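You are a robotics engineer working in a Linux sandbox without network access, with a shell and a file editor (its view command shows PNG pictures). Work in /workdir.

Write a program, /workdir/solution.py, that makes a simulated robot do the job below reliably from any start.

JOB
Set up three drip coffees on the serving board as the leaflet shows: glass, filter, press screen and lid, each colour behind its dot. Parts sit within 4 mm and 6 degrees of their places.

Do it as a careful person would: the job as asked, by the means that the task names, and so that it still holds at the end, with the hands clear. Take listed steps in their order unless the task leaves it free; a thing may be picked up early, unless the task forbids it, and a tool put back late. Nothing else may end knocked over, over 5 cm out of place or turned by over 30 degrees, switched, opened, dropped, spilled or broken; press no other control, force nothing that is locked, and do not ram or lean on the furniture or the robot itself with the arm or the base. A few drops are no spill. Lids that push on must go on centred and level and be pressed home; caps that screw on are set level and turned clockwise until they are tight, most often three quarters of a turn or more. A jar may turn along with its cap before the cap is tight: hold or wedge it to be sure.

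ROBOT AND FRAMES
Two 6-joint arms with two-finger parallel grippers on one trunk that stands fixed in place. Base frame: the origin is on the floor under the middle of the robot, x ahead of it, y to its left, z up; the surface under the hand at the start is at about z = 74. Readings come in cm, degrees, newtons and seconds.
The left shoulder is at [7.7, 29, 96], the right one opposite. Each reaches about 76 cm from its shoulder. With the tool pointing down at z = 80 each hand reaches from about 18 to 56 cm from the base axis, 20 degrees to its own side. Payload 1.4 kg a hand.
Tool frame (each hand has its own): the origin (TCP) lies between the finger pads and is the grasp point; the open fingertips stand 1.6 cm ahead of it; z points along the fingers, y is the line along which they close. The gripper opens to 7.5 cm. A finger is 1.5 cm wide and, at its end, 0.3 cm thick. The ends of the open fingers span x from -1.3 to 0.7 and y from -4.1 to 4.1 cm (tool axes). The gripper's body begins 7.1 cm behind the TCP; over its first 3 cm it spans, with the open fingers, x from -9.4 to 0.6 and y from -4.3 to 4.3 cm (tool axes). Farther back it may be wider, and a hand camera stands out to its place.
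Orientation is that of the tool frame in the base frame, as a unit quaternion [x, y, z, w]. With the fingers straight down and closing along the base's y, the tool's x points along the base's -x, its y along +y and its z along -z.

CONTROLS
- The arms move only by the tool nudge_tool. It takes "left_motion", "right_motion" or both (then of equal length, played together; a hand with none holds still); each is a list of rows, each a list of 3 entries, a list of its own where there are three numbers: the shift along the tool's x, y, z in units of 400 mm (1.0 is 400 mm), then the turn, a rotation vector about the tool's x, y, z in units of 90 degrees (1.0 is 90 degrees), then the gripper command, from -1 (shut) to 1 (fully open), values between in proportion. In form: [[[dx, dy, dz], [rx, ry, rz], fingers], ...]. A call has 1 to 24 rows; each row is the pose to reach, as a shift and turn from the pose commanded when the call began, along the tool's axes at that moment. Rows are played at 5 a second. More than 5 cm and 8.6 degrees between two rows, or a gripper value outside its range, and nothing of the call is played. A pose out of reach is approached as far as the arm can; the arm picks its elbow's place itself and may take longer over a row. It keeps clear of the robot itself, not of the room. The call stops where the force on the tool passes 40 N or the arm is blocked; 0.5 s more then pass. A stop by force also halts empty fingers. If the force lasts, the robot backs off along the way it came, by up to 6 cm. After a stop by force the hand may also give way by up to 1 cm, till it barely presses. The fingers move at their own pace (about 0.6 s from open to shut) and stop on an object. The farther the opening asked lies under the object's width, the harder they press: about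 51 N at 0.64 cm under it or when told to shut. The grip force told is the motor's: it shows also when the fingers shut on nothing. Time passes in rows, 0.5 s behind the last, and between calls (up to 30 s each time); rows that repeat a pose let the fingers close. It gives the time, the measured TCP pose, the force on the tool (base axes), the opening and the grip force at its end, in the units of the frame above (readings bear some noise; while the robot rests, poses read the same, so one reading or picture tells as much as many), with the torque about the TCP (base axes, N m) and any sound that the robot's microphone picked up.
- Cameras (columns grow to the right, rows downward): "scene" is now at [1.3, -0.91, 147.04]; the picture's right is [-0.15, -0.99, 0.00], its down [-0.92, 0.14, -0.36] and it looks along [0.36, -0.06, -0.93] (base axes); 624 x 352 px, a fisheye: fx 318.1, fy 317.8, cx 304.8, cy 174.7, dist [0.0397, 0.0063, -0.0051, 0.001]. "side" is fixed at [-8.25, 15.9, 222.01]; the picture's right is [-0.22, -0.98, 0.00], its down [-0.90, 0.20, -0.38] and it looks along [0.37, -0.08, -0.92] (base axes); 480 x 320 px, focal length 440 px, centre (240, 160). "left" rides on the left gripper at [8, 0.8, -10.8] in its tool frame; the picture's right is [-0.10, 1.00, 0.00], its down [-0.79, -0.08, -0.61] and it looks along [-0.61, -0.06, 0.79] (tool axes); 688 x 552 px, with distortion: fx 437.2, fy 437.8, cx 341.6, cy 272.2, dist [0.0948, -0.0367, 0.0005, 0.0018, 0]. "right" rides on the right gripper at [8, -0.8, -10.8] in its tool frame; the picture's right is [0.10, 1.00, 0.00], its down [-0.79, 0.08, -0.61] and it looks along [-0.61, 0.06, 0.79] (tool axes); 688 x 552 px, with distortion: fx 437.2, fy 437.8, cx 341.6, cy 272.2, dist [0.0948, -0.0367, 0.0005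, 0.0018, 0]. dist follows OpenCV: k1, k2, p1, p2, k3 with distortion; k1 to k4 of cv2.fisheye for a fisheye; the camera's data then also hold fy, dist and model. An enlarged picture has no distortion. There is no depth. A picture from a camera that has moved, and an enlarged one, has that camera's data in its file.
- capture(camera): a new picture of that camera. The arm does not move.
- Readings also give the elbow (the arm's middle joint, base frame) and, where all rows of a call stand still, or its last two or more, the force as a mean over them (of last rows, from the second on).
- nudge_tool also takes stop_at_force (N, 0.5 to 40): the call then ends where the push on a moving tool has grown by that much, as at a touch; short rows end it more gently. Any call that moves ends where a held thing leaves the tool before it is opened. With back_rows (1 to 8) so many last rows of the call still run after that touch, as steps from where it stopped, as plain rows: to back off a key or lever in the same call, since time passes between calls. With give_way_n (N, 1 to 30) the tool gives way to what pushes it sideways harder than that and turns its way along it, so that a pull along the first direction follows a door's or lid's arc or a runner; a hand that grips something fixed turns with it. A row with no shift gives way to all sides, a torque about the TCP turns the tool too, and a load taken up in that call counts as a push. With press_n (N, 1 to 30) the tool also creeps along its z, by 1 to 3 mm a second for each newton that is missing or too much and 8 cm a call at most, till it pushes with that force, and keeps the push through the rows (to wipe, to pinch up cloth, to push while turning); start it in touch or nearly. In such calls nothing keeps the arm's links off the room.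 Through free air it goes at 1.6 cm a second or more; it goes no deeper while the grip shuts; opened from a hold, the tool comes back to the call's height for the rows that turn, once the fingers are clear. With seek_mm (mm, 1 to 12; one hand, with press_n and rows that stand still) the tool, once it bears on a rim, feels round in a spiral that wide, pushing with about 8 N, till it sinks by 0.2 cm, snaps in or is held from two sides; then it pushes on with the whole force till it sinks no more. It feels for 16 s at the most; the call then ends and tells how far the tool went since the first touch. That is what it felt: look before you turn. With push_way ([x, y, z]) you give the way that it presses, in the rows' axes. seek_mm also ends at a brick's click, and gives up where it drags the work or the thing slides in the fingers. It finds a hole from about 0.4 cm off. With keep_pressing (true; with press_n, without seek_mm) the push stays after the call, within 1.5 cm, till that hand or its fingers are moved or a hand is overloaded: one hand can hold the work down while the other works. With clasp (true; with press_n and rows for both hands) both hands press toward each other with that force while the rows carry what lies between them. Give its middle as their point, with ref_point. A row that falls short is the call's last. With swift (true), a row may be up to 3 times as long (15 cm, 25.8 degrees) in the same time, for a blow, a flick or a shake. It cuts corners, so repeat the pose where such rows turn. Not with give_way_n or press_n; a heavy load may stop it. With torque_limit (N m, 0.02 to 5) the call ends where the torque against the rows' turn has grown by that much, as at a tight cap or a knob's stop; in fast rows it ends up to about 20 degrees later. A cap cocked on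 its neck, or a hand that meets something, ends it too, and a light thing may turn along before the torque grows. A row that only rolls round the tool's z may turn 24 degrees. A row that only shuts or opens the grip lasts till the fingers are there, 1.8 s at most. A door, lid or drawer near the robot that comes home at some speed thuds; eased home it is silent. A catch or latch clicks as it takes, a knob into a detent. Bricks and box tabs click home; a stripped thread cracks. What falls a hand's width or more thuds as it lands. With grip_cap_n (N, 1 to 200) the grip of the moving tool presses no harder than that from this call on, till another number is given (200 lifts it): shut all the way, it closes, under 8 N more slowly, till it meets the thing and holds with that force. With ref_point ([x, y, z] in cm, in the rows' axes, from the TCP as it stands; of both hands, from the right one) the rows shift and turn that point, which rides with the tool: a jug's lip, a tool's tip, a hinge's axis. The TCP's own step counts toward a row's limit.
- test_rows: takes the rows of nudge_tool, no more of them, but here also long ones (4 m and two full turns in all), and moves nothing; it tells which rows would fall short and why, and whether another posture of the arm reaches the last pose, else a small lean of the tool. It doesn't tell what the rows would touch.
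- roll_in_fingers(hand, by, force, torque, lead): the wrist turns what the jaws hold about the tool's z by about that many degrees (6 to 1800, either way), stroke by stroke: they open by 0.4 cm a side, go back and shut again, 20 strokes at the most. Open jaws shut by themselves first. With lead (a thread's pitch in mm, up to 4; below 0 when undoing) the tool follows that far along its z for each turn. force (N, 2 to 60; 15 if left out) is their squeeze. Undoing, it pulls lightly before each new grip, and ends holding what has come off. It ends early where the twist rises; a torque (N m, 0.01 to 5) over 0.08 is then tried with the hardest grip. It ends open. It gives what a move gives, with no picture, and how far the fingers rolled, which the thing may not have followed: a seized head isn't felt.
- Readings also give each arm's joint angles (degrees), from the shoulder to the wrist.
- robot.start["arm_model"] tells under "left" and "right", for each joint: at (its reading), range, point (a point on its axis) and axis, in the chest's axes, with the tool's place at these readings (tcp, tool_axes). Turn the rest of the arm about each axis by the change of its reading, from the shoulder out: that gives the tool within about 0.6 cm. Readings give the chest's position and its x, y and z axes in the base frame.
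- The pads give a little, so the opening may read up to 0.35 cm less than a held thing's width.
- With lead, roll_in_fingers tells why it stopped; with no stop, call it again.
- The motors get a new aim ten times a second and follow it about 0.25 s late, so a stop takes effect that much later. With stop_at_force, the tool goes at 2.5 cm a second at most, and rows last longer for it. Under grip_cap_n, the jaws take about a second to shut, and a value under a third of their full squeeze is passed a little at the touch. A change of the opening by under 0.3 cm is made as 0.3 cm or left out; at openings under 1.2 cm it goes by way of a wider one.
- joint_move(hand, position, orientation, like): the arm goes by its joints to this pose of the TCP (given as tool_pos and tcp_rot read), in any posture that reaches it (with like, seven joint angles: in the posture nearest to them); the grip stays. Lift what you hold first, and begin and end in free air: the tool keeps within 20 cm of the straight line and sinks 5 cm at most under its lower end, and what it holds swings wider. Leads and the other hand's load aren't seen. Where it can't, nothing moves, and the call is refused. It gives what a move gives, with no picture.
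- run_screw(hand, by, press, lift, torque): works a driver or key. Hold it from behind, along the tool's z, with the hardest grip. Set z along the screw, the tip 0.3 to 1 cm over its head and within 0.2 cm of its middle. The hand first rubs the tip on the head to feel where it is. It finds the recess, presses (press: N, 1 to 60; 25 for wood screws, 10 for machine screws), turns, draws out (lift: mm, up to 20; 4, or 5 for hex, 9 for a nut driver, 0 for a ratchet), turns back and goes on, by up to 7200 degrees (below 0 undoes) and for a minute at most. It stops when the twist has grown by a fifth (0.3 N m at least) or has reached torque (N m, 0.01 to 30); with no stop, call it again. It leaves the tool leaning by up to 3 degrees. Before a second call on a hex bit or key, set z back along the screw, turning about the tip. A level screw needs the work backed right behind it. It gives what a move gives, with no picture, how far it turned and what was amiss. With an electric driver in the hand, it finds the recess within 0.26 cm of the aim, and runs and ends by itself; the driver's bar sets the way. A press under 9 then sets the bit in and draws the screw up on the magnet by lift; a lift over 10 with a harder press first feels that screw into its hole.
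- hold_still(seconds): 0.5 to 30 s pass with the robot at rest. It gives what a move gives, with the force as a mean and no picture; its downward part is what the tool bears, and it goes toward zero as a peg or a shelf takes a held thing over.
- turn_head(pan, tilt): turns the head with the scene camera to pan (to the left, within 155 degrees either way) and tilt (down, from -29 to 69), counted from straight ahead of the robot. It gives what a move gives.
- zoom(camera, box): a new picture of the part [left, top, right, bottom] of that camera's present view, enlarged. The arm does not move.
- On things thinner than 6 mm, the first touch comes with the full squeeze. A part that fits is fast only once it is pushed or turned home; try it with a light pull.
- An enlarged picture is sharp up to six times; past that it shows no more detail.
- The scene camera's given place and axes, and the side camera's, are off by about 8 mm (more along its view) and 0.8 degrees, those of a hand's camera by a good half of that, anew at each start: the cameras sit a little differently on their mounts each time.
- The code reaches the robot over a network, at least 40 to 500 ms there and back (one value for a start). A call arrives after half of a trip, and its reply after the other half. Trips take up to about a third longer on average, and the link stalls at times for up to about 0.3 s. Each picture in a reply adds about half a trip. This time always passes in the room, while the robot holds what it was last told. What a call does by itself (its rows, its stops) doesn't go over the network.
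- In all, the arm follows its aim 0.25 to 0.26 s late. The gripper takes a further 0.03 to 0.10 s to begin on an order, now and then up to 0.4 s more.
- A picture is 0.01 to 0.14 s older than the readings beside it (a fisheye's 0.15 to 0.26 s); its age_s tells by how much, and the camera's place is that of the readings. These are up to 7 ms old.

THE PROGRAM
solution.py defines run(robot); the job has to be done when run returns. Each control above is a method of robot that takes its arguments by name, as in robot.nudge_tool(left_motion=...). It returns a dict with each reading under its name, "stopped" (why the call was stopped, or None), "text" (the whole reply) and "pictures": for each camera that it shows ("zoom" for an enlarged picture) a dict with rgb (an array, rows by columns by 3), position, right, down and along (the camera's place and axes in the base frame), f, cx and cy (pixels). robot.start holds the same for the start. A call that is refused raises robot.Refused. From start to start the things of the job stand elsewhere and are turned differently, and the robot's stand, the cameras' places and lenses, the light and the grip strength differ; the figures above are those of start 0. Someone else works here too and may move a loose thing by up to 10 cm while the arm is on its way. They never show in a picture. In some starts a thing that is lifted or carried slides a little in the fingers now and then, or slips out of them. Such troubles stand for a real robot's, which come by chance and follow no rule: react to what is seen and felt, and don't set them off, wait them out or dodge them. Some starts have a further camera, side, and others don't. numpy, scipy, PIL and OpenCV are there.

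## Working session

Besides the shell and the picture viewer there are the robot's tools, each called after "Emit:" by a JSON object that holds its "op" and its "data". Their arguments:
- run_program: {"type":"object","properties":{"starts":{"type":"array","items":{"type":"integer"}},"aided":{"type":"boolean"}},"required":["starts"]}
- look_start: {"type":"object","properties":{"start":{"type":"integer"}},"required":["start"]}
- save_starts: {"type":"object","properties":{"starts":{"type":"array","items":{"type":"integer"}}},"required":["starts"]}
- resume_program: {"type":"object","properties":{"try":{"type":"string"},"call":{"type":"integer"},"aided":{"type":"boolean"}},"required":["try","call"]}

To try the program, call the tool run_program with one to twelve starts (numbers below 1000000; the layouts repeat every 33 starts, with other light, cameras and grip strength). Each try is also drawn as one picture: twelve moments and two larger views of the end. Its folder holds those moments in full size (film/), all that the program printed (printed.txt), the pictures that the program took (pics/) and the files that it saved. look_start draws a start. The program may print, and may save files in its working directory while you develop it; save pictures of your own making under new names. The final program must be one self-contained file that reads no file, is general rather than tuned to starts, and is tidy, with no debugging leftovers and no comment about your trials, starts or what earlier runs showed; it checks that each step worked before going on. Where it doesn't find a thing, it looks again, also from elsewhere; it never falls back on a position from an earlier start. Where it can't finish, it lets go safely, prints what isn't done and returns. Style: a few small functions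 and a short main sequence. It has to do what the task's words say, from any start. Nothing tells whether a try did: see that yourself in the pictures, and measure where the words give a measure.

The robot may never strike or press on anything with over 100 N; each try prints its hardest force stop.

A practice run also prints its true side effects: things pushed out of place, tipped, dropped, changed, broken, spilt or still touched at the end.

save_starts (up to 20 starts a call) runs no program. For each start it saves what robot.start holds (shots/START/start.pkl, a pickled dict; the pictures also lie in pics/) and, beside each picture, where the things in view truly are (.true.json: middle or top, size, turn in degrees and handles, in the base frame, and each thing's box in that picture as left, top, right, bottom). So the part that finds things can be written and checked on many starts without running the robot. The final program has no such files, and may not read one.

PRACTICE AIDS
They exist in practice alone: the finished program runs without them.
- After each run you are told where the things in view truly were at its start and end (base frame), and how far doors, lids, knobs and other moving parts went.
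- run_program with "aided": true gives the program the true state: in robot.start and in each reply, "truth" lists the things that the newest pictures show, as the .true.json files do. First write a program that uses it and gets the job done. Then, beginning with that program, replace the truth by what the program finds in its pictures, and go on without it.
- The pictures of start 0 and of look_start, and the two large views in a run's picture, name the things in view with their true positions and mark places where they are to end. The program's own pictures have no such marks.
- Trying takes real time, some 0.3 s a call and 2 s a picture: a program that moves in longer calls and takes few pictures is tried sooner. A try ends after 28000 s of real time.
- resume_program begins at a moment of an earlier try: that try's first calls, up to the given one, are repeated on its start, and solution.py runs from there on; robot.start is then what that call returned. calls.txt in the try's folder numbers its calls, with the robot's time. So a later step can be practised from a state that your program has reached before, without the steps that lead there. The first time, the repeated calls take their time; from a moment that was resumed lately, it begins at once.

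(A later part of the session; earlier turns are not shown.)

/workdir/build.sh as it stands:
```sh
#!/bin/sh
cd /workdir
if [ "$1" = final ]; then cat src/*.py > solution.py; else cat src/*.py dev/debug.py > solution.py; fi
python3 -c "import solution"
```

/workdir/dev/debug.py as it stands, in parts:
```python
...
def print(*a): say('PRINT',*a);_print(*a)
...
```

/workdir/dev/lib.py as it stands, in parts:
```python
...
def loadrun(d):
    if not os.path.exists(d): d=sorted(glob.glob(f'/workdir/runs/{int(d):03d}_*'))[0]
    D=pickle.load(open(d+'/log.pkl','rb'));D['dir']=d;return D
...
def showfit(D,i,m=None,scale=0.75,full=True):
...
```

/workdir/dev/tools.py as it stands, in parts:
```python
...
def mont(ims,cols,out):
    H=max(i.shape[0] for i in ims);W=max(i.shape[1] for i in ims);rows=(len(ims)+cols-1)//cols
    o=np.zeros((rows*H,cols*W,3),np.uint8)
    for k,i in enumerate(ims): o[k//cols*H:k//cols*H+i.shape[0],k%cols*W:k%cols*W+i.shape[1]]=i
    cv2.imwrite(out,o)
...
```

```bash
cd /workdir; cat src/50_plan.py src/60_hands.py
```

```text
# ---------------------------------------------------------------- planning

# Heights of the grasp over the part's foot, the gap read there, the openings before and after,
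# the foot's height over the foot of what bears the part, and how far the part dips into that.
Grip = namedtuple("Grip", "height highest width before after seat dip")
GRIPS = {"glass": Grip(5.0, 6.5, 5.5, 7.5, 7.5, 1.2, 1.0),
         "filter": Grip(2.9, 5.2, 5.4, 7.5, 7.5, 6.9, 0.6),
         "screen": Grip(2.85, 2.9, 1.3, 4.5, 2.1, COFFEE, 3.4),
         "lid": Grip(2.5, 2.8, 1.4, 4.5, 4.5, 5.2, 0.6)}
PAD, CAMERA = np.array([-0.15, 0.0, 0.9]), np.array([8.7, 0.0, -11.7])
LEAFLET_CLEAR = 59.0
Plan = namedtuple("Plan", "cost arm part grasp goal release")


def hand_balls(opening):
    """The gripper, its camera and the wrist as rows of centre and radius, in the tool frame."""
    balls = [(*point, 0.2) for outline in finger_outlines(opening) for point in outline]
    balls += [(x, y, z, 1.2) for x in (-8.5, -4.5, -0.4) for y in (-5, -2.5, 0, 2.5, 5) for z in (-8, -11)]
    return np.array(balls + [(*CAMERA, 2.6), (4.5, 0, -12.0, 2.2), (-4.4, 0, -15, 4.5), (-4.4, 0, -21, 4.5)])


def clearance(balls, pose, obstacles):
    """The least room between the balls, carried to a pose, and the things that stand about."""
    points, room = apply(pose, balls[:, :3]), np.inf
    for thing in obstacles:
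        local = apply(inv(thing.pose), points)
        if thing.kind == "board":
            aside, over = (abs(local[:, :2]) - BOARD_HALF).max(1), local[:, 2] - BOARD_TOP
        else:
            radii, heights = np.transpose(SHAPES[thing.kind].hull)
            widest = np.interp(local[:, 2] - balls[:, 3] - 0.5, heights, np.maximum.accumulate(radii[::-1])[::-1])
            aside, over = np.hypot(*local[:, :2].T) - widest, local[:, 2] - heights[-1]
        room = min(room, (np.hypot(np.maximum(aside, 0), np.maximum(over, 0)) - balls[:, 3]).min())
    return room


def best_hold(arm, kind, middle, tilt, lift, obstacles):
    """Cost and tool pose of the best way to have the pads at a point, with reach left to lift."""
    radial, balls, best = bearing(middle - arm.shoulder), hand_balls(GRIPS[kind].before), (np.inf, None)
    for swing in sorted(steps(84, 12), key=abs):
        if abs(swing) / 12 > best[0]:
            break
        axes = tool_axes(radial + swing, tilt)
        pose = pose_of(middle - axes @ PAD, axes)
        stretch = arm.stretch(shifted(pose, lift * UP))
        room = clearance(balls, pose, obstacles) if stretch < FULL_STRETCH else 0
        cost = abs(swing) / 12 + 4 * max(2.5 - room, 0) ** 2 + 1.5 * max(stretch - 48.5, 0) ** 2
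        if room > 0.3 and cost < best[0]:
            best = cost, pose
    return best


def beside(place, things):
    """The things other than the parts stacked at a place."""
    return [thing for thing in things if thing.kind == "board" or norm((thing.place - place)[:2]) > 2]


def plans_for(arm, part, goal, things):
    """The ways in which an arm can bring a part to a goal; upright at both ends, it keeps one tilt."""
    grip, others = GRIPS[part.kind], beside(part.place, things)
    for tilt in range(15, 67, 3):
        camera_drop = (tool_axes(0, tilt) @ (PAD - CAMERA))[2]
        height = max(grip.height, camera_drop + 2.2)
        if height > grip.highest:
            return
        taking, grasp = best_hold(arm, part.kind, apply(part.pose, height * UP), tilt, 0.5, others)
        if grasp is not None:
            giving, release = best_hold(arm, part.kind, apply(goal, height * UP), tilt, grip.dip + 1.5,
                                        beside(goal[:3, 3], others))
            if release is not None:
                yield Plan(taking + giving + ((tilt - 27) / 8) ** 2, arm, part, grasp, goal, release)


def drawn_in(arm, pose):
    """The pose, drawn toward the shoulder till it is well in front of the leaflet."""
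    out = (pose[:3, 3] - arm.shoulder) * (1, 1, 0)
    return shifted(pose, -out * max(pose[0, 3] - LEAFLET_CLEAR, 0) / max(out[0], 1))


def route(arm, goal, obstacles, lowest=0.0):
    """Waypoints to a goal, or over it, that keep off the shoulder and the leaflet and clear the obstacles."""
    balls, start = hand_balls(max(arm.gap, arm.opening)), arm.pose
    if arm.held:
        rim = ring(arm.held.size[0] - 0.2, -0.6)[::8, :3]
        balls = np.vstack([balls, np.c_[apply(arm.held.pose, rim), np.full(len(rim), 0.2)]])
    corners = [start, drawn_in(arm, start), drawn_in(arm, goal), goal]
    nearest = min(33, *(norm((pose[:3, 3] - arm.shoulder)[:2]) for pose in (start, goal)))
    path, heights = [], []
    for pose in [start] + steps_along(corners, 2.5, 6):
        out = (pose[:3, 3] - arm.shoulder) * (1, 1, 0)
        path.append(shifted(pose, unit(out) * max(nearest - norm(out), 0) - pose[2, 3] * UP))
        height = max(pose[2, 3], lowest)
        while height < 104 and clearance(balls, arm.within_reach(shifted(path[-1], height * UP)), obstacles) < 2.2:
            height += 0.7
        heights.append(height)
    index = np.arange(len(path))
    slopes = 2.0 * np.maximum(abs(index[:, None] - index) - 1, 0)
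    return [shifted(pose, height * UP) for pose, height in zip(path, (heights - slopes).max(1))]


# ---------------------------------------------------------------- taking and placing

SQUEEZE = 22


def backward(pose):
    return -unit(pose[:3, 2] * (1, 1, 0))


def lean_between(a, b):
    """The turn, as a rotation vector, that brings the upright axis of pose a onto that of pose b."""
    return np.degrees(np.cross(a[:3, 2], b[:3, 2]))


def misfit(part, seat):
    """How far a part is beside its seat, how far over it, and by how much it leans."""
    offset = apply(inv(seat), part.place)
    return norm(offset[:2]), offset[2], norm(lean_between(part.pose, seat))


def is_seated(part, seat):
    """Whether a part has sunk into its seat, whose walls then keep it within 0.25 cm of the middle."""
    aside, over, lean = misfit(part, seat)
    return aside < 0.8 and -0.8 < over < min(GRIPS[part.kind].dip - 0.27, 0.7) and lean < 4.5


def sight(arm, view, things, others, reach):
    """Find things of known place in a view, and correct the arm's pose by them."""
    others = [thing for thing in others if thing not in things] + ([arm.held.moved(arm.pose)] if arm.held else [])
    match = locate(view, things, others, reach, min(reach, 2.0), min(2 * reach, 6.0))
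    if match.share < 0.32 or not arm.correct(match.motion):
        raise Setback(f"the {things[0].kind} is not where it was")
    view.pose = inv(match.motion) @ view.pose


def holds(arm):
    return arm.held is not None and abs(arm.gap - GRIPS[arm.held.kind].width) < 0.6


def watch_hold(arm, others=(), doubts=(1.0, 3.0)):
    """Take a picture and measure in it how the held part lies in the fingers.

    The search widens by the doubts, in cm, and a wider one has to fit clearly better.
    """
    if not holds(arm):
        raise Setback(f"the {arm.held.kind} is not in the fingers")
    view = arm.look()
    pose, view.pose = view.pose, arm.mount
    others, match = [thing.moved(inv(arm.pose)) for thing in others], Match(np.eye(4), 0.0, 0.0)
    for doubt in doubts:
        if match.share < 0.52:
            wider = locate(view, [arm.held], others, doubt, 0.6 * doubt, 6 * doubt,
                           spread=[doubt / 2, 0.1, doubt / 2, 1.5, 6 * doubt, 1.5])
            match = wider if wider.merit > match.merit + 0.05 else match
    if match.share > 0.33:
        arm.held = arm.held.moved(match.motion)
    elif not others:
        raise Setback(f"the {arm.held.kind} cannot be made out in the fingers")
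    view.pose = pose
    return view


def rise(arm, height):
    arm.move(shifted(arm.pose, height * UP), pace=1.5)


def take(arm, part, grasp, things):
    """Grasp a part, on the table or on a stack, and lift it."""
    usual_error, grip = arm.error, GRIPS[part.kind]
    column = [thing for thing in things[::-1] if thing not in beside(part.place, things)]
    above = part.place[2] + part.size[1] + 4.3 - grasp[2, 3]
    arm.opening = grip.before if len(column) == 1 else grip.after
    arm.move(*route(arm, shifted(grasp, above * UP + 3 * backward(grasp)), things))
    view = arm.look()
    sight(arm, view, column, things, 3.5)
    if part.colour and shown_colour(view, part) != part.colour:
        raise Setback(f"the {part.kind} has another colour")
    above = max(above - 2.5, (arm.pose - grasp)[2, 3] - 1)
    arm.move(shifted(grasp, above * UP), shifted(grasp, 1.2 * UP), pace=1.5)
    sight(arm, arm.look(), column, things, 0.6)
    arm.settle(grasp, 0.18)
    if apart(arm.pose, grasp)[0] > 0.6:
        raise Setback(f"the fingers did not get round the {part.kind}")
    arm.set_fingers(0, grip_cap_n=SQUEEZE)
    _, _, axis, foot = (inv(arm.pose) @ part.pose)[:3].T
    arm.held = replace(part, pose=pose_of(foot * (1, 0, 1), turn((0, bearing(axis[[2, 0]]), 0))))
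    arm.source = part.pose, grasp, arm.error
    if not holds(arm):
        raise Setback(f"the fingers missed the {part.kind}")
    rise(arm, max(3, grip.dip + 1))
    arm.error = usual_error


def carrying_pose(arm, release, seat, height):
    """The tool pose, near the planned one, that has the held part square over its seat."""
    part = arm.held.moved(release)
    return about(part.place, turn(lean_between(part.pose, seat)), apply(seat, height * UP) - part.place) @ release


def lower_into(arm, seat, release, base, things):
    """Line the held part up with its seat by the things of base, lower it, and tell if it got there."""
    dip, reach = GRIPS[arm.held.kind].dip, 3.5
    for _ in range(5):
        sight(arm, watch_hold(arm), base, things, reach)
        goal, reach = carrying_pose(arm, release, seat, dip + 1.0), 0.6
        distance, angle = apart(arm.pose, goal)
        if distance < 0.4 and angle < 2:
            break
        arm.move(goal, pace=1.5)
    else:
        raise Setback(f"the {arm.held.kind} cannot be lined up")
    arm.settle(carrying_pose(arm, release, seat, dip + 0.3), 0.13)
    arm.settle(carrying_pose(arm, release, seat, 0.08), 0.25)
    sight(arm, watch_hold(arm, base, (0.1, 1.0)), base, things, 0.3)
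    if is_seated(arm.held.moved(arm.pose), shifted(seat, 0.15 * UP)):
        arm.settle(carrying_pose(arm, release, seat, 0.08), 0.1)
    return is_seated(arm.held.moved(arm.pose), seat)


def let_go(arm):
    """Open the fingers and draw them clear; gives the part as it was left."""
    part, arm.held = arm.held.moved(arm.pose), None
    arm.set_fingers(GRIPS[part.kind].after)
    rise(arm, 4.5)
    return part


def put(arm, seat, release, base, things):
    """Set the held part into its seat; gives the part as the hand camera then sees it."""
    hover = GRIPS[arm.held.kind].dip + 3.5
    arm.move(*route(arm, shifted(carrying_pose(arm, release, seat, hover), 2 * backward(release)), things))
    for _ in range(3):
        if lower_into(arm, seat, release, base, things):
            break
        rise(arm, hover - 1)
    else:
        raise Setback(f"the {arm.held.kind} does not go into its place")
    part = let_go(arm)
    arm.move(shifted(arm.pose, 4 * backward(arm.pose)), pace=1.5)
    view = arm.look()
    sight(arm, view, base, things + [part], 1.0)
    return part.moved(locate(view, [part], things, 0.6, 0.5, 3.0).motion)


def put_back(arm, things):
    """Return the held part to where it was taken from."""
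    rise(arm, 4)
    usual_error, (place, grasp, arm.error) = arm.error, arm.source
    arm.move(*route(arm, carrying_pose(arm, grasp, place, 4), things))
    with suppress(Setback):
        watch_hold(arm)
    arm.move(*[carrying_pose(arm, grasp, place, height) for height in (2, 0.1)], pace=0.8)
    let_go(arm)
    arm.error = usual_error
```

```bash
cd /workdir; cat src/70_job.py dev/debug.py
```

```text
# ---------------------------------------------------------------- the job

ROUNDS, EASY = 30, 13
OFF_AXIS = {"glass": 0.38, "filter": 0.33, "screen": 0.42, "lid": 0.38}
RELAY_SPOTS = [pose_of((34, y, TABLE)) for y in (0, 7, -7, 14, -14)]


def toward(start, goal, limit):
    """An upright pose like start, shifted along the table toward the goal by limit cm at most."""
    way = (goal - start)[:3, 3] * (1, 1, 0)
    return shifted(start, unit(way) * min(norm(way), limit))


class Bench:
    """What is known of the table: the board, the stack in each recess, and the loose parts."""

    def __init__(self, robot):
        self.head = Head(robot)
        self.arms = [Arm(robot, "left"), Arm(robot, "right")]
        self.board, self.colours, self.stacks, self.loose = None, [], [[], [], []], []
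        self.misses, self.chance = 0, np.random.default_rng(0)

    @property
    def placed(self):
        return [part for stack in self.stacks for part in stack]

    @property
    def things(self):
        return [self.board] + self.placed + self.loose if self.board else []

    def wanted(self):
        return [(kind, colour if kind in COLOURED else "")
                for colour, stack in zip(self.colours, self.stacks) for kind in ORDER[len(stack):]]

    def open_stations(self, kind):
        return [station for station, stack in enumerate(self.stacks) if len(stack) == ORDER.index(kind)]

    def axis(self, station):
        return self.board.pose @ pose_of((*RECESSES[station], 0))

    def next_part(self, station):
        """The part that goes on a stack, as near the recess's axis as what bears it allows."""
        stack, axis = self.stacks[station], self.axis(station)
        kind = ORDER[len(stack)]
        under = toward(stack[:2][-1].pose, axis, 0.12) if stack else axis
        return Thing(kind, shifted(under, GRIPS[kind].seat * UP), self.colours[station] if kind in COLOURED else "")

    def park(self, arms):
        for arm in arms:
            if apart(arm.pose, arm.rest)[0] > 5:
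                arm.move(*route(arm, arm.rest, self.things, lowest=94))

    def make_way(self, worker):
        self.park([arm for arm in self.arms if arm is not worker])

    def clear_hands(self):
        """Put back what is held, and draw both hands off the table."""
        for arm in self.arms:
            if holds(arm):
                put_back(arm, self.things)
            elif arm.opening == 0:
                arm.held = None
                arm.set_fingers(min(arm.gap + 1.0, 7.5))
        self.park(self.arms)
        for arm in self.arms:
            if arm.mount is None:
                arm.calibrate()

    def read_board(self, views):
        if self.board is None:
            board = self.head.level(views, find_board(views[0], [], 1.0))
            self.colours = dot_colours(views[0], board)
        else:
            board = find_board(views[0], [part.moved(inv(self.board.pose)) for part in self.placed], 0.02)
            self.stacks = [[part.moved(board.pose @ inv(self.board.pose)) for part in stack] for stack in self.stacks]
        self.board = board

    def read_stack(self, view, station):
        """Take a station's stack to be what the head sees; gives its top part if that is out of place."""
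        stack = self.stacks[station]
        around = [part for part in self.placed if part not in stack]
        while len(stack) < len(ORDER):
            stack.append(self.next_part(station))
        glass, cup, screen, lid = seen = [seen_at(view, part, around + stack[:k]) for k, part in enumerate(stack)]
        del stack[4 if lid else 3 if cup and screen else 2 if cup else 1 if glass else 0:]
        if not stack:
            return []
        top, seat = seen[len(stack) - 1], stack.pop().pose
        if not is_seated(top, seat) or misfit(top, self.axis(station))[0] > OFF_AXIS[top.kind]:
            return [top]
        stack.append(replace(top, pose=toward(seat, top.pose, 1.0)))
        return []

    def survey(self):
        views = self.head.views((0, 14, -14)[self.misses // 2 % 3], [(50, y, 76) for y in (0, 38, -38)], 105)
        self.read_board(views)
        self.loose = [part for station in range(3) for part in self.read_stack(views[0], station)]
        self.loose += find_parts(views, self.missing(), self.things)

    def missing(self):
        wanted = self.wanted()
        for part in self.loose:
            wanted.remove((part.kind, part.colour))
        return wanted

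    def plans(self, part, goal):
        return [plan for arm in self.arms for plan in plans_for(arm, part, goal, self.things)]

    def options(self, kind):
        """Plans with their stations: easy ones first, then hard ones and those by way of a relay spot.

        Far stations come before near ones. After misses chance has a say, so that other plans get a turn.
        """
        def ranked(options):
            return [option[1:] for option in sorted(options, key=lambda option: option[0]
                                                    + self.chance.uniform(0, 2 * max(self.misses - 1, 0)))]

        jobs = [(part, self.next_part(station).pose, station)
                for station in self.open_stations(kind)
                for part in self.loose if part.kind == kind and part.colour in ("", self.colours[station])]
        direct = [(plan.cost - 0.7 * abs(goal[1, 3] - 50 * np.sign(part.place[1] - self.board.place[1])), plan, station)
                  for part, goal, station in jobs for plan in self.plans(part, goal)]
        yield from ranked(option for option in direct if option[1].cost < EASY)
        hard = [(plan.cost, plan, station) for _, plan, station in direct if plan.cost >= EASY]
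        for (part, goal, _), spot in product(jobs, RELAY_SPOTS):
            resting = replace(part, pose=spot)
            if stands_free(resting, self.things, 2.0):
                onward = min([plan.cost for plan in self.plans(resting, goal)], default=np.inf)
                hard += [(plan.cost + onward + 3, plan, None) for plan in self.plans(part, spot) if onward < EASY]
        yield from ranked(hard)

    def search(self, arm, kind):
        """Look for parts of a kind anew with a hand camera, from where it sees along the board's far side."""
        self.make_way(arm)
        lookout = pose_of(self.board.place + (4, 17 * arm.side, 22), tool_axes(0, 22) @ turn(75 * arm.side * UP))
        arm.opening = 7.5
        arm.move(*route(arm, arm.within_reach(lookout), self.things))
        view = arm.look()
        sight(arm, view, self.placed + [self.board], self.loose, 3.5)
        doubted = [part for part in self.loose if part.kind == kind]
        self.loose = [part for part in self.loose if part not in doubted]
        self.loose += find_parts([view], [want for want in self.missing() if want[0] == kind], self.things)
        for part in doubted:
            if (kind, part.colour) in self.missing() and stands_free(part, self.loose, -1.2):
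                self.loose.append(part)

    def choose(self, kind):
        """A plan that an arm can play; where there is none, or after misses, the hands look round first."""
        for looker in [self.arms[self.misses % 2] if self.misses > 2 else None] + self.arms[::-1]:
            if looker:
                self.search(looker, kind)
            for plan, station in islice(self.options(kind), 40):
                self.make_way(plan.arm)
                if plan.arm.reaches(plan.grasp, plan.release):
                    return plan, station
        raise Setback(f"no {kind} is found within reach")

    def work(self):
        """Bring the parts of the first kind that is wanted to their places, or one to a relay spot."""
        kind = ORDER[min(len(stack) for stack in self.stacks)]
        while self.open_stations(kind):
            plan, station = self.choose(kind)
            take(plan.arm, plan.part, plan.grasp, self.things)
            self.loose.remove(plan.part)
            base = ([] if station is None else self.stacks[station][:2][::-1]) + [self.board]
            part = put(plan.arm, plan.goal, plan.release, base, self.things)
            if station is None:
                self.loose.append(part)
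                self.misses += 1
                return
            if not is_seated(part, plan.goal):
                raise Setback(f"the {kind} does not look seated")
            self.stacks[station].append(replace(part, pose=plan.goal))
            self.misses = 0


def run(robot):
    bench = Bench(robot)
    for _ in range(ROUNDS):
        try:
            bench.clear_hands()
            bench.survey()
            if not bench.wanted():
                return
            bench.work()
        except (Setback, robot.Refused) as setback:
            print(f"Looking again: {setback}.")
            bench.misses += 1
            if bench.misses > 6:
                break
    with suppress(Setback, robot.Refused):
        bench.clear_hands()
    print("Not done:", ", ".join(f"{colour} {kind}".strip() for kind, colour in bench.wanted()) or "all of it")


# ======== development wrapper
import pickle,traceback,time,sys
np.set_printoptions(precision=2,suppress=True,linewidth=200)
LOG=[];FITS=[];OUT=[];PICS=[];ARMS=[]
def say(*a): OUT.append(' '.join(str(x) for x in a))
def rv(m): return Rotation.from_matrix(m[:3,:3]).as_rotvec(degrees=True)
class Proxy:
    def __init__(s,r): s.r=r;s.start=r.start;s.Refused=r.Refused;s.n=0
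    def __getattr__(s,name):
        def f(**k):
            r=getattr(s.r,name)(**k);s.n+=1
            e={a:b for a,b in r.items() if a not in('pictures','arm_model')};e.update(n=s.n,name=name,args=k);LOG.append(e)
            for c,p in r.get('pictures',{}).items():
                p['id']=len(PICS);p['call']=s.n;PICS.append(dict(p,rgb=cv2.imencode('.jpg',p['rgb'],[1,97,cv2.IMWRITE_JPEG_SAMPLING_FACTOR,cv2.IMWRITE_JPEG_SAMPLING_FACTOR_444])[1]))
            if name=='nudge_tool':
                h='left' if 'left_motion' in k else 'right'
                say(f"{s.n:3d} t{r['t']:.0f} {h[0]} rows {len(k[h+'_motion'])}",np.array(r[h+'_tool_pos']),'F',np.array(r[h+'_ft_force']),'gap',r[h+'_finger_gap'],r[h+'_finger_force'],r['stopped'] or '','SHORT' if 'out of reach' in r['text'] else '',r.get('sound') or r.get('sounds') or '')
            return r
        return f
_locate=locate
def locate(view,things,others=(),*a,**k):
    m=_locate(view,things,others,*a,**k)
    who=sys._getframe(1).f_code.co_name
    FITS.append(dict(pic=view.picture['id'],pose=view.pose.copy(),free=np.packbits(view.free),things=[(t.kind,t.pose,t.colour) for t in things],others=[(t.kind,t.pose,t.colour) for t in others],a=a,k=k,match=tuple(m),who=who))
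    say(f"      fit{len(FITS)-1} {who} {things[0].kind} share {m.share:.2f} m {m.merit:.2f}",apply(m.motion,things[0].place)-things[0].place,rv(m.motion).round(1))
    return m
_correct=Arm.correct
def correct(self,motion):
    ok=_correct(self,motion);say('        err',self.error[:3,3],rv(self.error).round(1),'' if ok else 'REJECTED');return ok
Arm.correct=correct
SIGHTS=[]
_sight=sight
def sight(arm,view,things,others,reach):
    _sight(arm,view,things,others,reach)
    SIGHTS.append(dict(call=view.picture['call'],fit=len(FITS)-1,arm=arm.name,pose=arm.pose,who=sys._getframe(1).f_code.co_name,reach=reach,things=[(t.kind,t.pose,t.colour) for t in things],held=arm.held and (arm.held.kind,arm.pose@arm.held.pose,arm.held.colour)))
_take=take
def take(arm,part,grasp,*a):
    say('TAKE',arm.name,part.kind,part.colour,part.place,'tilt %.0f'%np.degrees(np.arccos(-grasp[2,2])),'head %.0f'%bearing(grasp[:3,2]));return _take(arm,part,grasp,*a)
_put=put
def put(arm,seat,release,*a):
    say('PUT',seat[:3,3],'head %.0f'%bearing(release[:3,2]));p=_put(arm,seat,release,*a)
    if p is not None: say('  placed',apply(inv(seat),p.place),lean_between(seat,p.pose).round(1))
    return p
_lower=lower_into
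def lower_into(arm,seat,*a):
    ok=_lower(arm,seat,*a);p=arm.held.moved(arm.pose);say('  at release',apply(inv(seat),p.place),lean_between(seat,p.pose).round(1),'' if ok else 'NOT SEATED');return ok
_survey=Bench.survey
def survey(self):
    _survey(self);say('SURVEY',self.board.place,[len(x) for x in self.stacks],[apply(inv(self.axis(i)),x[-1].place)[:2] for i,x in enumerate(self.stacks) if x],'missing',self.missing(),'off-table',[(p.kind,p.place,round(misfit(p,np.eye(4))[2])) for p in self.loose if p.place[2]>74.5 or misfit(p,np.eye(4))[2]>3])
Bench.survey=survey
_print=print
def print(*a): say('PRINT',*a);_print(*a)
_run=run
def run(robot):
    t0=time.process_time();P=Proxy(robot)
    try: _run(P)
    except Exception: say(traceback.format_exc());_print(traceback.format_exc()[-400:])
    _print('calls',P.n,'pics',len(PICS),'cpu %.0f'%(time.process_time()-t0))
    pickle.dump(dict(log=LOG,fits=FITS,pics=PICS,sights=SIGHTS),open('log.pkl','wb'));open('out.txt','w').write('\n'.join(OUT)+'\n')
```

```bash
cd /workdir; ./build.sh; cat tmp/z1.py; sed -n 250,260p runs/015_start13/calls.txt | cut -c1-200; cat dev/lib.py
```

```text
exec(open('/workdir/dev/lib.py').read())
ims=[]
for d,ks in(('015_start13',(0,1,-1)),('015_start17',(0,1,-1))):
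    D=loadrun('runs/'+d);I=[s['fit'] for s in D['sights'] if s['who']=='search'];print(d,I,[D['fits'][i]['match'][1].round(2) for i in I])
    ims+=[showfit(D,I[k],scale=0.8) for k in ks]
mont(ims,3,'tmp/m.png')
250 476.2 s capture
251 478.1 s nudge_tool
252 480.3 s nudge_tool
253 480.6 s capture
254 483.0 s nudge_tool
255 484.7 s nudge_tool
256 486.3 s nudge_tool
257 486.6 s capture
258 490.1 s nudge_tool
259 490.4 s capture
260 496.7 s nudge_tool
import sys,glob;sys.path.insert(0,'/workdir/dev')
from tools import *
for _f in sorted(glob.glob('/workdir/src/[0-8]*.py')): exec(compile(open(_f).read(),_f,'exec'),globals())
def truth0(s):
    T={}
    for f in glob.glob(f'/workdir/shots/{s%33}/pics/*.true.json'):
        for t in json.load(open(f))['things']: T[(t['name'].split()[-1],tuple(t['centre']))]=t
    return T
def overlay(view,things,others=(),out=400,pad=15,flip=True):
    e=view.outline(things,others);u=view.pixels(e[:,:3]);u=u[view.shows(e[:,:3])]
    if len(u)==0:u=np.array([[0,0],[600,500]])
    m=(u.max(0)+u.min(0))/2
    return crop(view.picture['rgb'],*m,np.ptp(u,axis=0).max()/2+pad,out,u,flip)
def loadrun(d):
    if not os.path.exists(d): d=sorted(glob.glob(f'/workdir/runs/{int(d):03d}_*'))[0]
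    D=pickle.load(open(d+'/log.pkl','rb'));D['dir']=d;return D
def getpic(D,i):
    p=D['pics'][i];return dict(p,rgb=cv2.imdecode(p['rgb'],1))
def getfit(D,i):
    f=D['fits'][i];v=View(getpic(D,f['pic']),f['pose'].copy());v.free=np.unpackbits(f['free'])[:v.free.size].reshape(v.free.shape)
    return v,[Thing(*t) for t in f['things']],[Thing(*t) for t in f['others']],f
def showfit(D,i,m=None,scale=0.75,full=True):
    v,T,O,f=getfit(D,i);m=f['match'][0] if m is None else m
    T=[t.moved(m) for t in T];flip='dist' in v.picture
    if not full: im=overlay(v,T,O,flip=flip)
    else:
        e=v.outline(T,O);u=v.pixels(e[:,:3])[v.shows(e[:,:3])];im=v.picture['rgb'][:,:,::-1].copy()
        im[v.free==0]=im[v.free==0]*0.6+[50,0,50]
        for p in u: cv2.circle(im,(int(p[0]*16),int(p[1]*16)),18,(0,255,0),-1,cv2.LINE_AA,4)
        im=cv2.resize(im[::-1,::-1] if flip else im,None,fx=scale,fy=scale,interpolation=cv2.INTER_AREA)
    cv2.putText(im,f"{i} {f['who']} {f['match'][1]:.2f}",(3,14),0,0.5,(0,0,255),1);return im
```

Emit:
{"op": "resume_program", "data": {"try": "015_start13", "call": 256, "aided": true}}

```text
start 13: the program ran to its end; ended at 667 s after 101 calls; force stops 0; side effects: none; picture: runs/017_start13/film.png
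truly, at the start (base frame, cm): coffee glass middle [42.5, 15.2, 77.8], turned -106.0 degrees; coffee filter middle [35.5, 38.6, 76.9], turned 21.0 degrees; press screen middle [43.7, -31.7, 75.6], turned -83.0 degrees; filter lid middle [32.7, -43.3, 75.4], turned -95.0 degrees; coffee glass middle [55.4, 13.8, 77.8], turned -73.0 degrees; coffee filter middle [65.5, 23.9, 76.9], turned -70.0 degrees; press screen middle [59.6, -24.4, 75.6], turned 176.0 degrees; filter lid middle [49.1, -40.8, 75.4], turned -65.0 degrees; coffee glass middle [39.7, 23.5, 77.8], turned -94.0 degrees; coffee filter middle [61.9, 35.5, 76.9], turned -74.0 degrees; press screen middle [50.9, -31.2, 75.6], turned -110.0 degrees; filter lid middle [66.8, -46.3, 75.4], turned -90.0 degrees
truly, at the end (base frame, cm): coffee glass middle [49.8, -18.6, 79.0], turned -144.0 degrees; coffee filter middle [49.6, 2.5, 85.0], turned -28.0 degrees; press screen middle [49.7, -8.0, 86.1], turned -53.0 degrees; filter lid middle [49.6, 2.5, 88.7], turned -37.0 degrees; coffee glass middle [49.6, 2.6, 79.0], turned -87.0 degrees; coffee filter middle [49.7, -8.0, 85.0], turned -104.0 degrees; press screen middle [49.9, -18.6, 86.1], turned -175.0 degrees; filter lid middle [49.8, -8.1, 88.7], turned -25.0 degrees; coffee glass middle [49.7, -8.2, 79.0], turned -124.0 degrees; coffee filter middle [49.9, -18.6, 85.0], turned -164.0 degrees; press screen middle [49.8, 2.5, 86.1], turned -68.0 degrees; filter lid middle [49.8, -18.6, 88.7], turned -60.0 degrees
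calls 101 pics 37 cpu 24
```

```bash
cd /workdir; grep -E "TAKE|PUT|release|placed|PRINT|SURVEY|SHORT|search" runs/017_start13/out.txt; head -40 runs/017_start13/out.txt; cat > tmp/z1.py <<'E'
exec(open('/workdir/dev/lib.py').read())
ims=[]
for d in sys.argv[1:]:
    D=loadrun('runs/'+d);I=[s['fit'] for s in D['sights'] if s['who']=='search'];print(d,I,[D['fits'][i]['match'][1].round(2) for i in I])
    ims+=[showfit(D,i,scale=0.8) for i in I[:3]]
mont(ims,3,'tmp/m.png')
E
python3 tmp/z1.py 017_start13
```

```text
SURVEY [49.16 -6.64 74.  ] [3, 3, 2] [array([0.17, 0.14]), array([0.  , 0.03]), array([ 0.18, -0.03])] missing [('screen', '')] off-table []
TAKE right screen  [ 60.12 -22.88  74.  ] tilt 15 head 7
PUT [ 50.38 -17.13  84.5 ] head 16
  at release [-0.03 -0.03 -0.03] [0.2 0.1 0. ] 
  placed [ 0.13 -0.11  0.01] [-0.8 -0.2 -0. ]
SURVEY [49.18 -6.63 73.99] [3, 3, 3] [array([0.21, 0.12]), array([-0.01,  0.04]), array([ 0.29, -0.05])] missing [] off-table []
TAKE right lid red [ 33.71 -42.13  74.  ] tilt 27 head -24
PUT [50.01  3.88 87.29] head 38
  at release [-0.01  0.07  0.14] [ 0.  -0.2 -0. ] 
  placed [ 0.03  0.   -0.17] [ 1.5 -2.   0. ]
TAKE right lid yellow [ 50.1  -39.44  74.  ] tilt 27 head -12
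PUT [50.18 -6.62 87.29] head 28
  at release [ 0.05 -0.08 -0.01] [-0.2 -0.2 -0. ] 
  placed [ 0.06 -0.05 -0.05] [-0.1 -0.2 -0. ]
TAKE right lid blue [ 67.85 -44.63  74.  ] tilt 36 head -13
PUT [ 50.4  -17.12  87.29] head 16
  at release [-0.   -0.05  0.11] [-0.2 -0.2 -0. ] 
  placed [ 0.09 -0.08 -0.06] [-0.1  0.2  0. ]
SURVEY [49.17 -6.62 74.01] [4, 4, 4] [array([-0.05, -0.01]), array([ 0.09, -0.06]), array([ 0.14, -0.1 ])] missing [] off-table []
  1 t491 r rows 21 [ 22.1  -48.07  97.98] F [-1.1  1.2 -1.4] gap 7.5 0.2   
  2 t493 l rows 5 [21.23 46.72 98.49] F [-0.7  0.8  0.8] gap 7.5 0.0   
      fit0 calibrate fingers share 0.70 m 0.68 [ 0.58 -0.13  0.27] [ 0.2 -0.   0. ]
  4 t496 r rows 5 [ 22.11 -48.07  97.99] F [-0.9  1.  -0.1] gap 7.5 0.0   
      fit1 calibrate fingers share 0.68 m 0.66 [-0.01 -0.34 -0.34] [ 0.5  0.3 -0.1]
      fit2 find_board board share 0.15 m 0.14 [-1.25  0.07  1.93] [0.7 0.7 0.8]
      fit3 find_board board share 0.44 m 0.43 [ 0.05 -0.34  0.08] [-0.  -0.3 -2.1]
      fit4 find_board board share 0.44 m 0.43 [0.43 0.26 0.08] [-0.  -0.3  0.9]
      fit5 find_board board share 0.27 m 0.25 [-1.75  0.25  2.05] [1.2 0.8 0.2]
      fit6 seen_at glass share 0.30 m 0.29 [0.32 0.19 0.  ] [-0.  0.  0.]
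      fit7 seen_at glass share 0.34 m 0.32 [0.18 0.09 0.07] [-0.8  1.4  0. ]
      fit8 seen_at filter share 0.56 m 0.56 [ 0.05  0.06 -0.  ] [-0. -0.  0.]
      fit9 seen_at filter share 0.56 m 0.56 [ 0.07  0.06 -0.02] [-0.2 -0.1 -0. ]
      fit10 seen_at screen share 0.59 m 0.59 [0.17 0.14 0.  ] [ 0.  0. -0.]
      fit11 seen_at screen share 0.63 m 0.63 [ 0.23  0.08 -0.  ] [-0.1 -1.   0. ]
      fit12 seen_at lid share 0.32 m 0.31 [0.36 0.15 0.  ] [ 0. -0.  0.]
      fit13 seen_at lid share 0.39 m 0.35 [-0.1   0.2  -0.14] [-0.9  8.1  0. ]
      fit14 seen_at glass share 0.34 m 0.34 [ 0.27 -0.15  0.  ] [ 0. -0. -0.]
      fit15 seen_at glass share 0.38 m 0.38 [ 0.28 -0.1   0.01] [ 0.9 -0.5 -0. ]
      fit16 seen_at filter share 0.62 m 0.62 [ 0.01 -0.02  0.  ] [-0.  0. -0.]
      fit17 seen_at filter share 0.62 m 0.62 [-0.06 -0.01  0.06] [-0.   0.3 -0. ]
      fit18 seen_at screen share 0.56 m 0.56 [ 0.    0.03 -0.  ] [-0. -0. -0.]
      fit19 seen_at screen share 0.56 m 0.56 [ 0.01  0.03 -0.01] [-0.1 -0.2 -0. ]
      fit20 seen_at lid share 0.26 m 0.26 [ 0.15 -0.05  0.  ] [-0. -0. -0.]
      fit21 seen_at lid share 0.38 m 0.36 [ 0.11  0.37 -0.03] [ 4.7  3.  -0. ]
      fit22 seen_at glass share 0.28 m 0.27 [ 0.3  -0.24  0.  ] [ 0.  0. -0.]
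      fit23 seen_at glass share 0.34 m 0.33 [ 0.21 -0.1   0.02] [ 1.5 -0.5 -0. ]
      fit24 seen_at filter share 0.65 m 0.65 [ 0.18 -0.03 -0.  ] [-0.  0.  0.]
      fit25 seen_at filter share 0.66 m 0.66 [ 0.18 -0.03 -0.02] [-0.1  0.1  0. ]
      fit26 seen_at screen share 0.34 m 0.34 [-0.09  0.12 -0.  ] [ 0.  0. -0.]
      fit27 seen_at screen share 0.36 m 0.36 [-0.07  0.12 -0.  ] [ 0.3  0.1 -0. ]
      fit28 seen_at lid share 0.35 m 0.35 [-0.15 -0.12  0.  ] [-0.  0. -0.]
      fit29 seen_at lid share 0.42 m 0.36 [ 0.02 -0.19 -0.14] [-3.1  9.  -0. ]
SURVEY [49.16 -6.64 74.  ] [3, 3, 2] [array([0.17, 0.14]), array([0.  , 0.03]), array([ 0.18, -0.03])] missing [('screen', '')] off-table []
 11 t510 r rows 21 [ 53.12 -23.62  96.01] F [-5.7 -2.5 -1.2] gap 7.5 0.1   
      fit30 sight glass share 0.62 m 0.61 [ 1.17 -0.91  0.82] [ 0.5 -3.5 -1.8]
        err [ 0.92  1.19 -0.76] [-0.5  3.5  1.8] 
TAKE right screen  [ 60.12 -22.88  74.  ] tilt 15 head 7
 14 t516 r rows 13 [ 55.67 -24.32  90.54] F [0.  0.2 0.6] gap 4.51 0.1   
      fit31 sight screen share 0.52 m 0.51 [ 0.42 -0.16 -0.68] [2.2 1.7 0. ]
017_start13 [30] [np.float64(0.62)]
```

View /workdir/tmp/m.png

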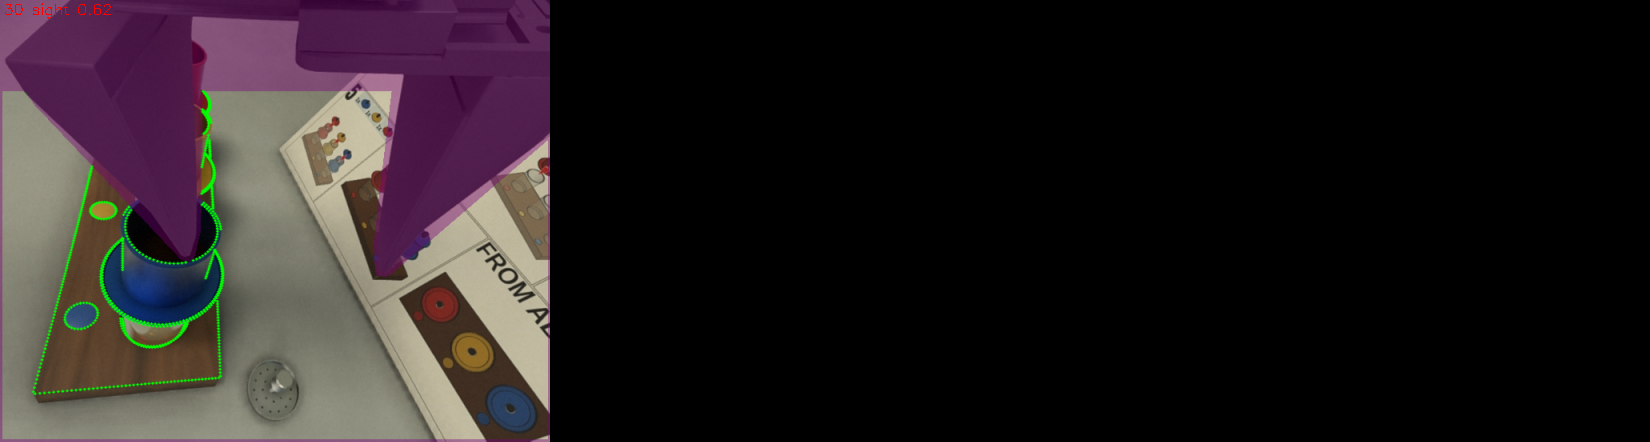

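```bash
cd /workdir; sed -i 's/(4, 17 \* arm.side, 22)/(4, 19 * arm.side, 22)/' src/70_job.py; ./build.sh; cp -r src tmp/src_018
```

```text
(no output)
```

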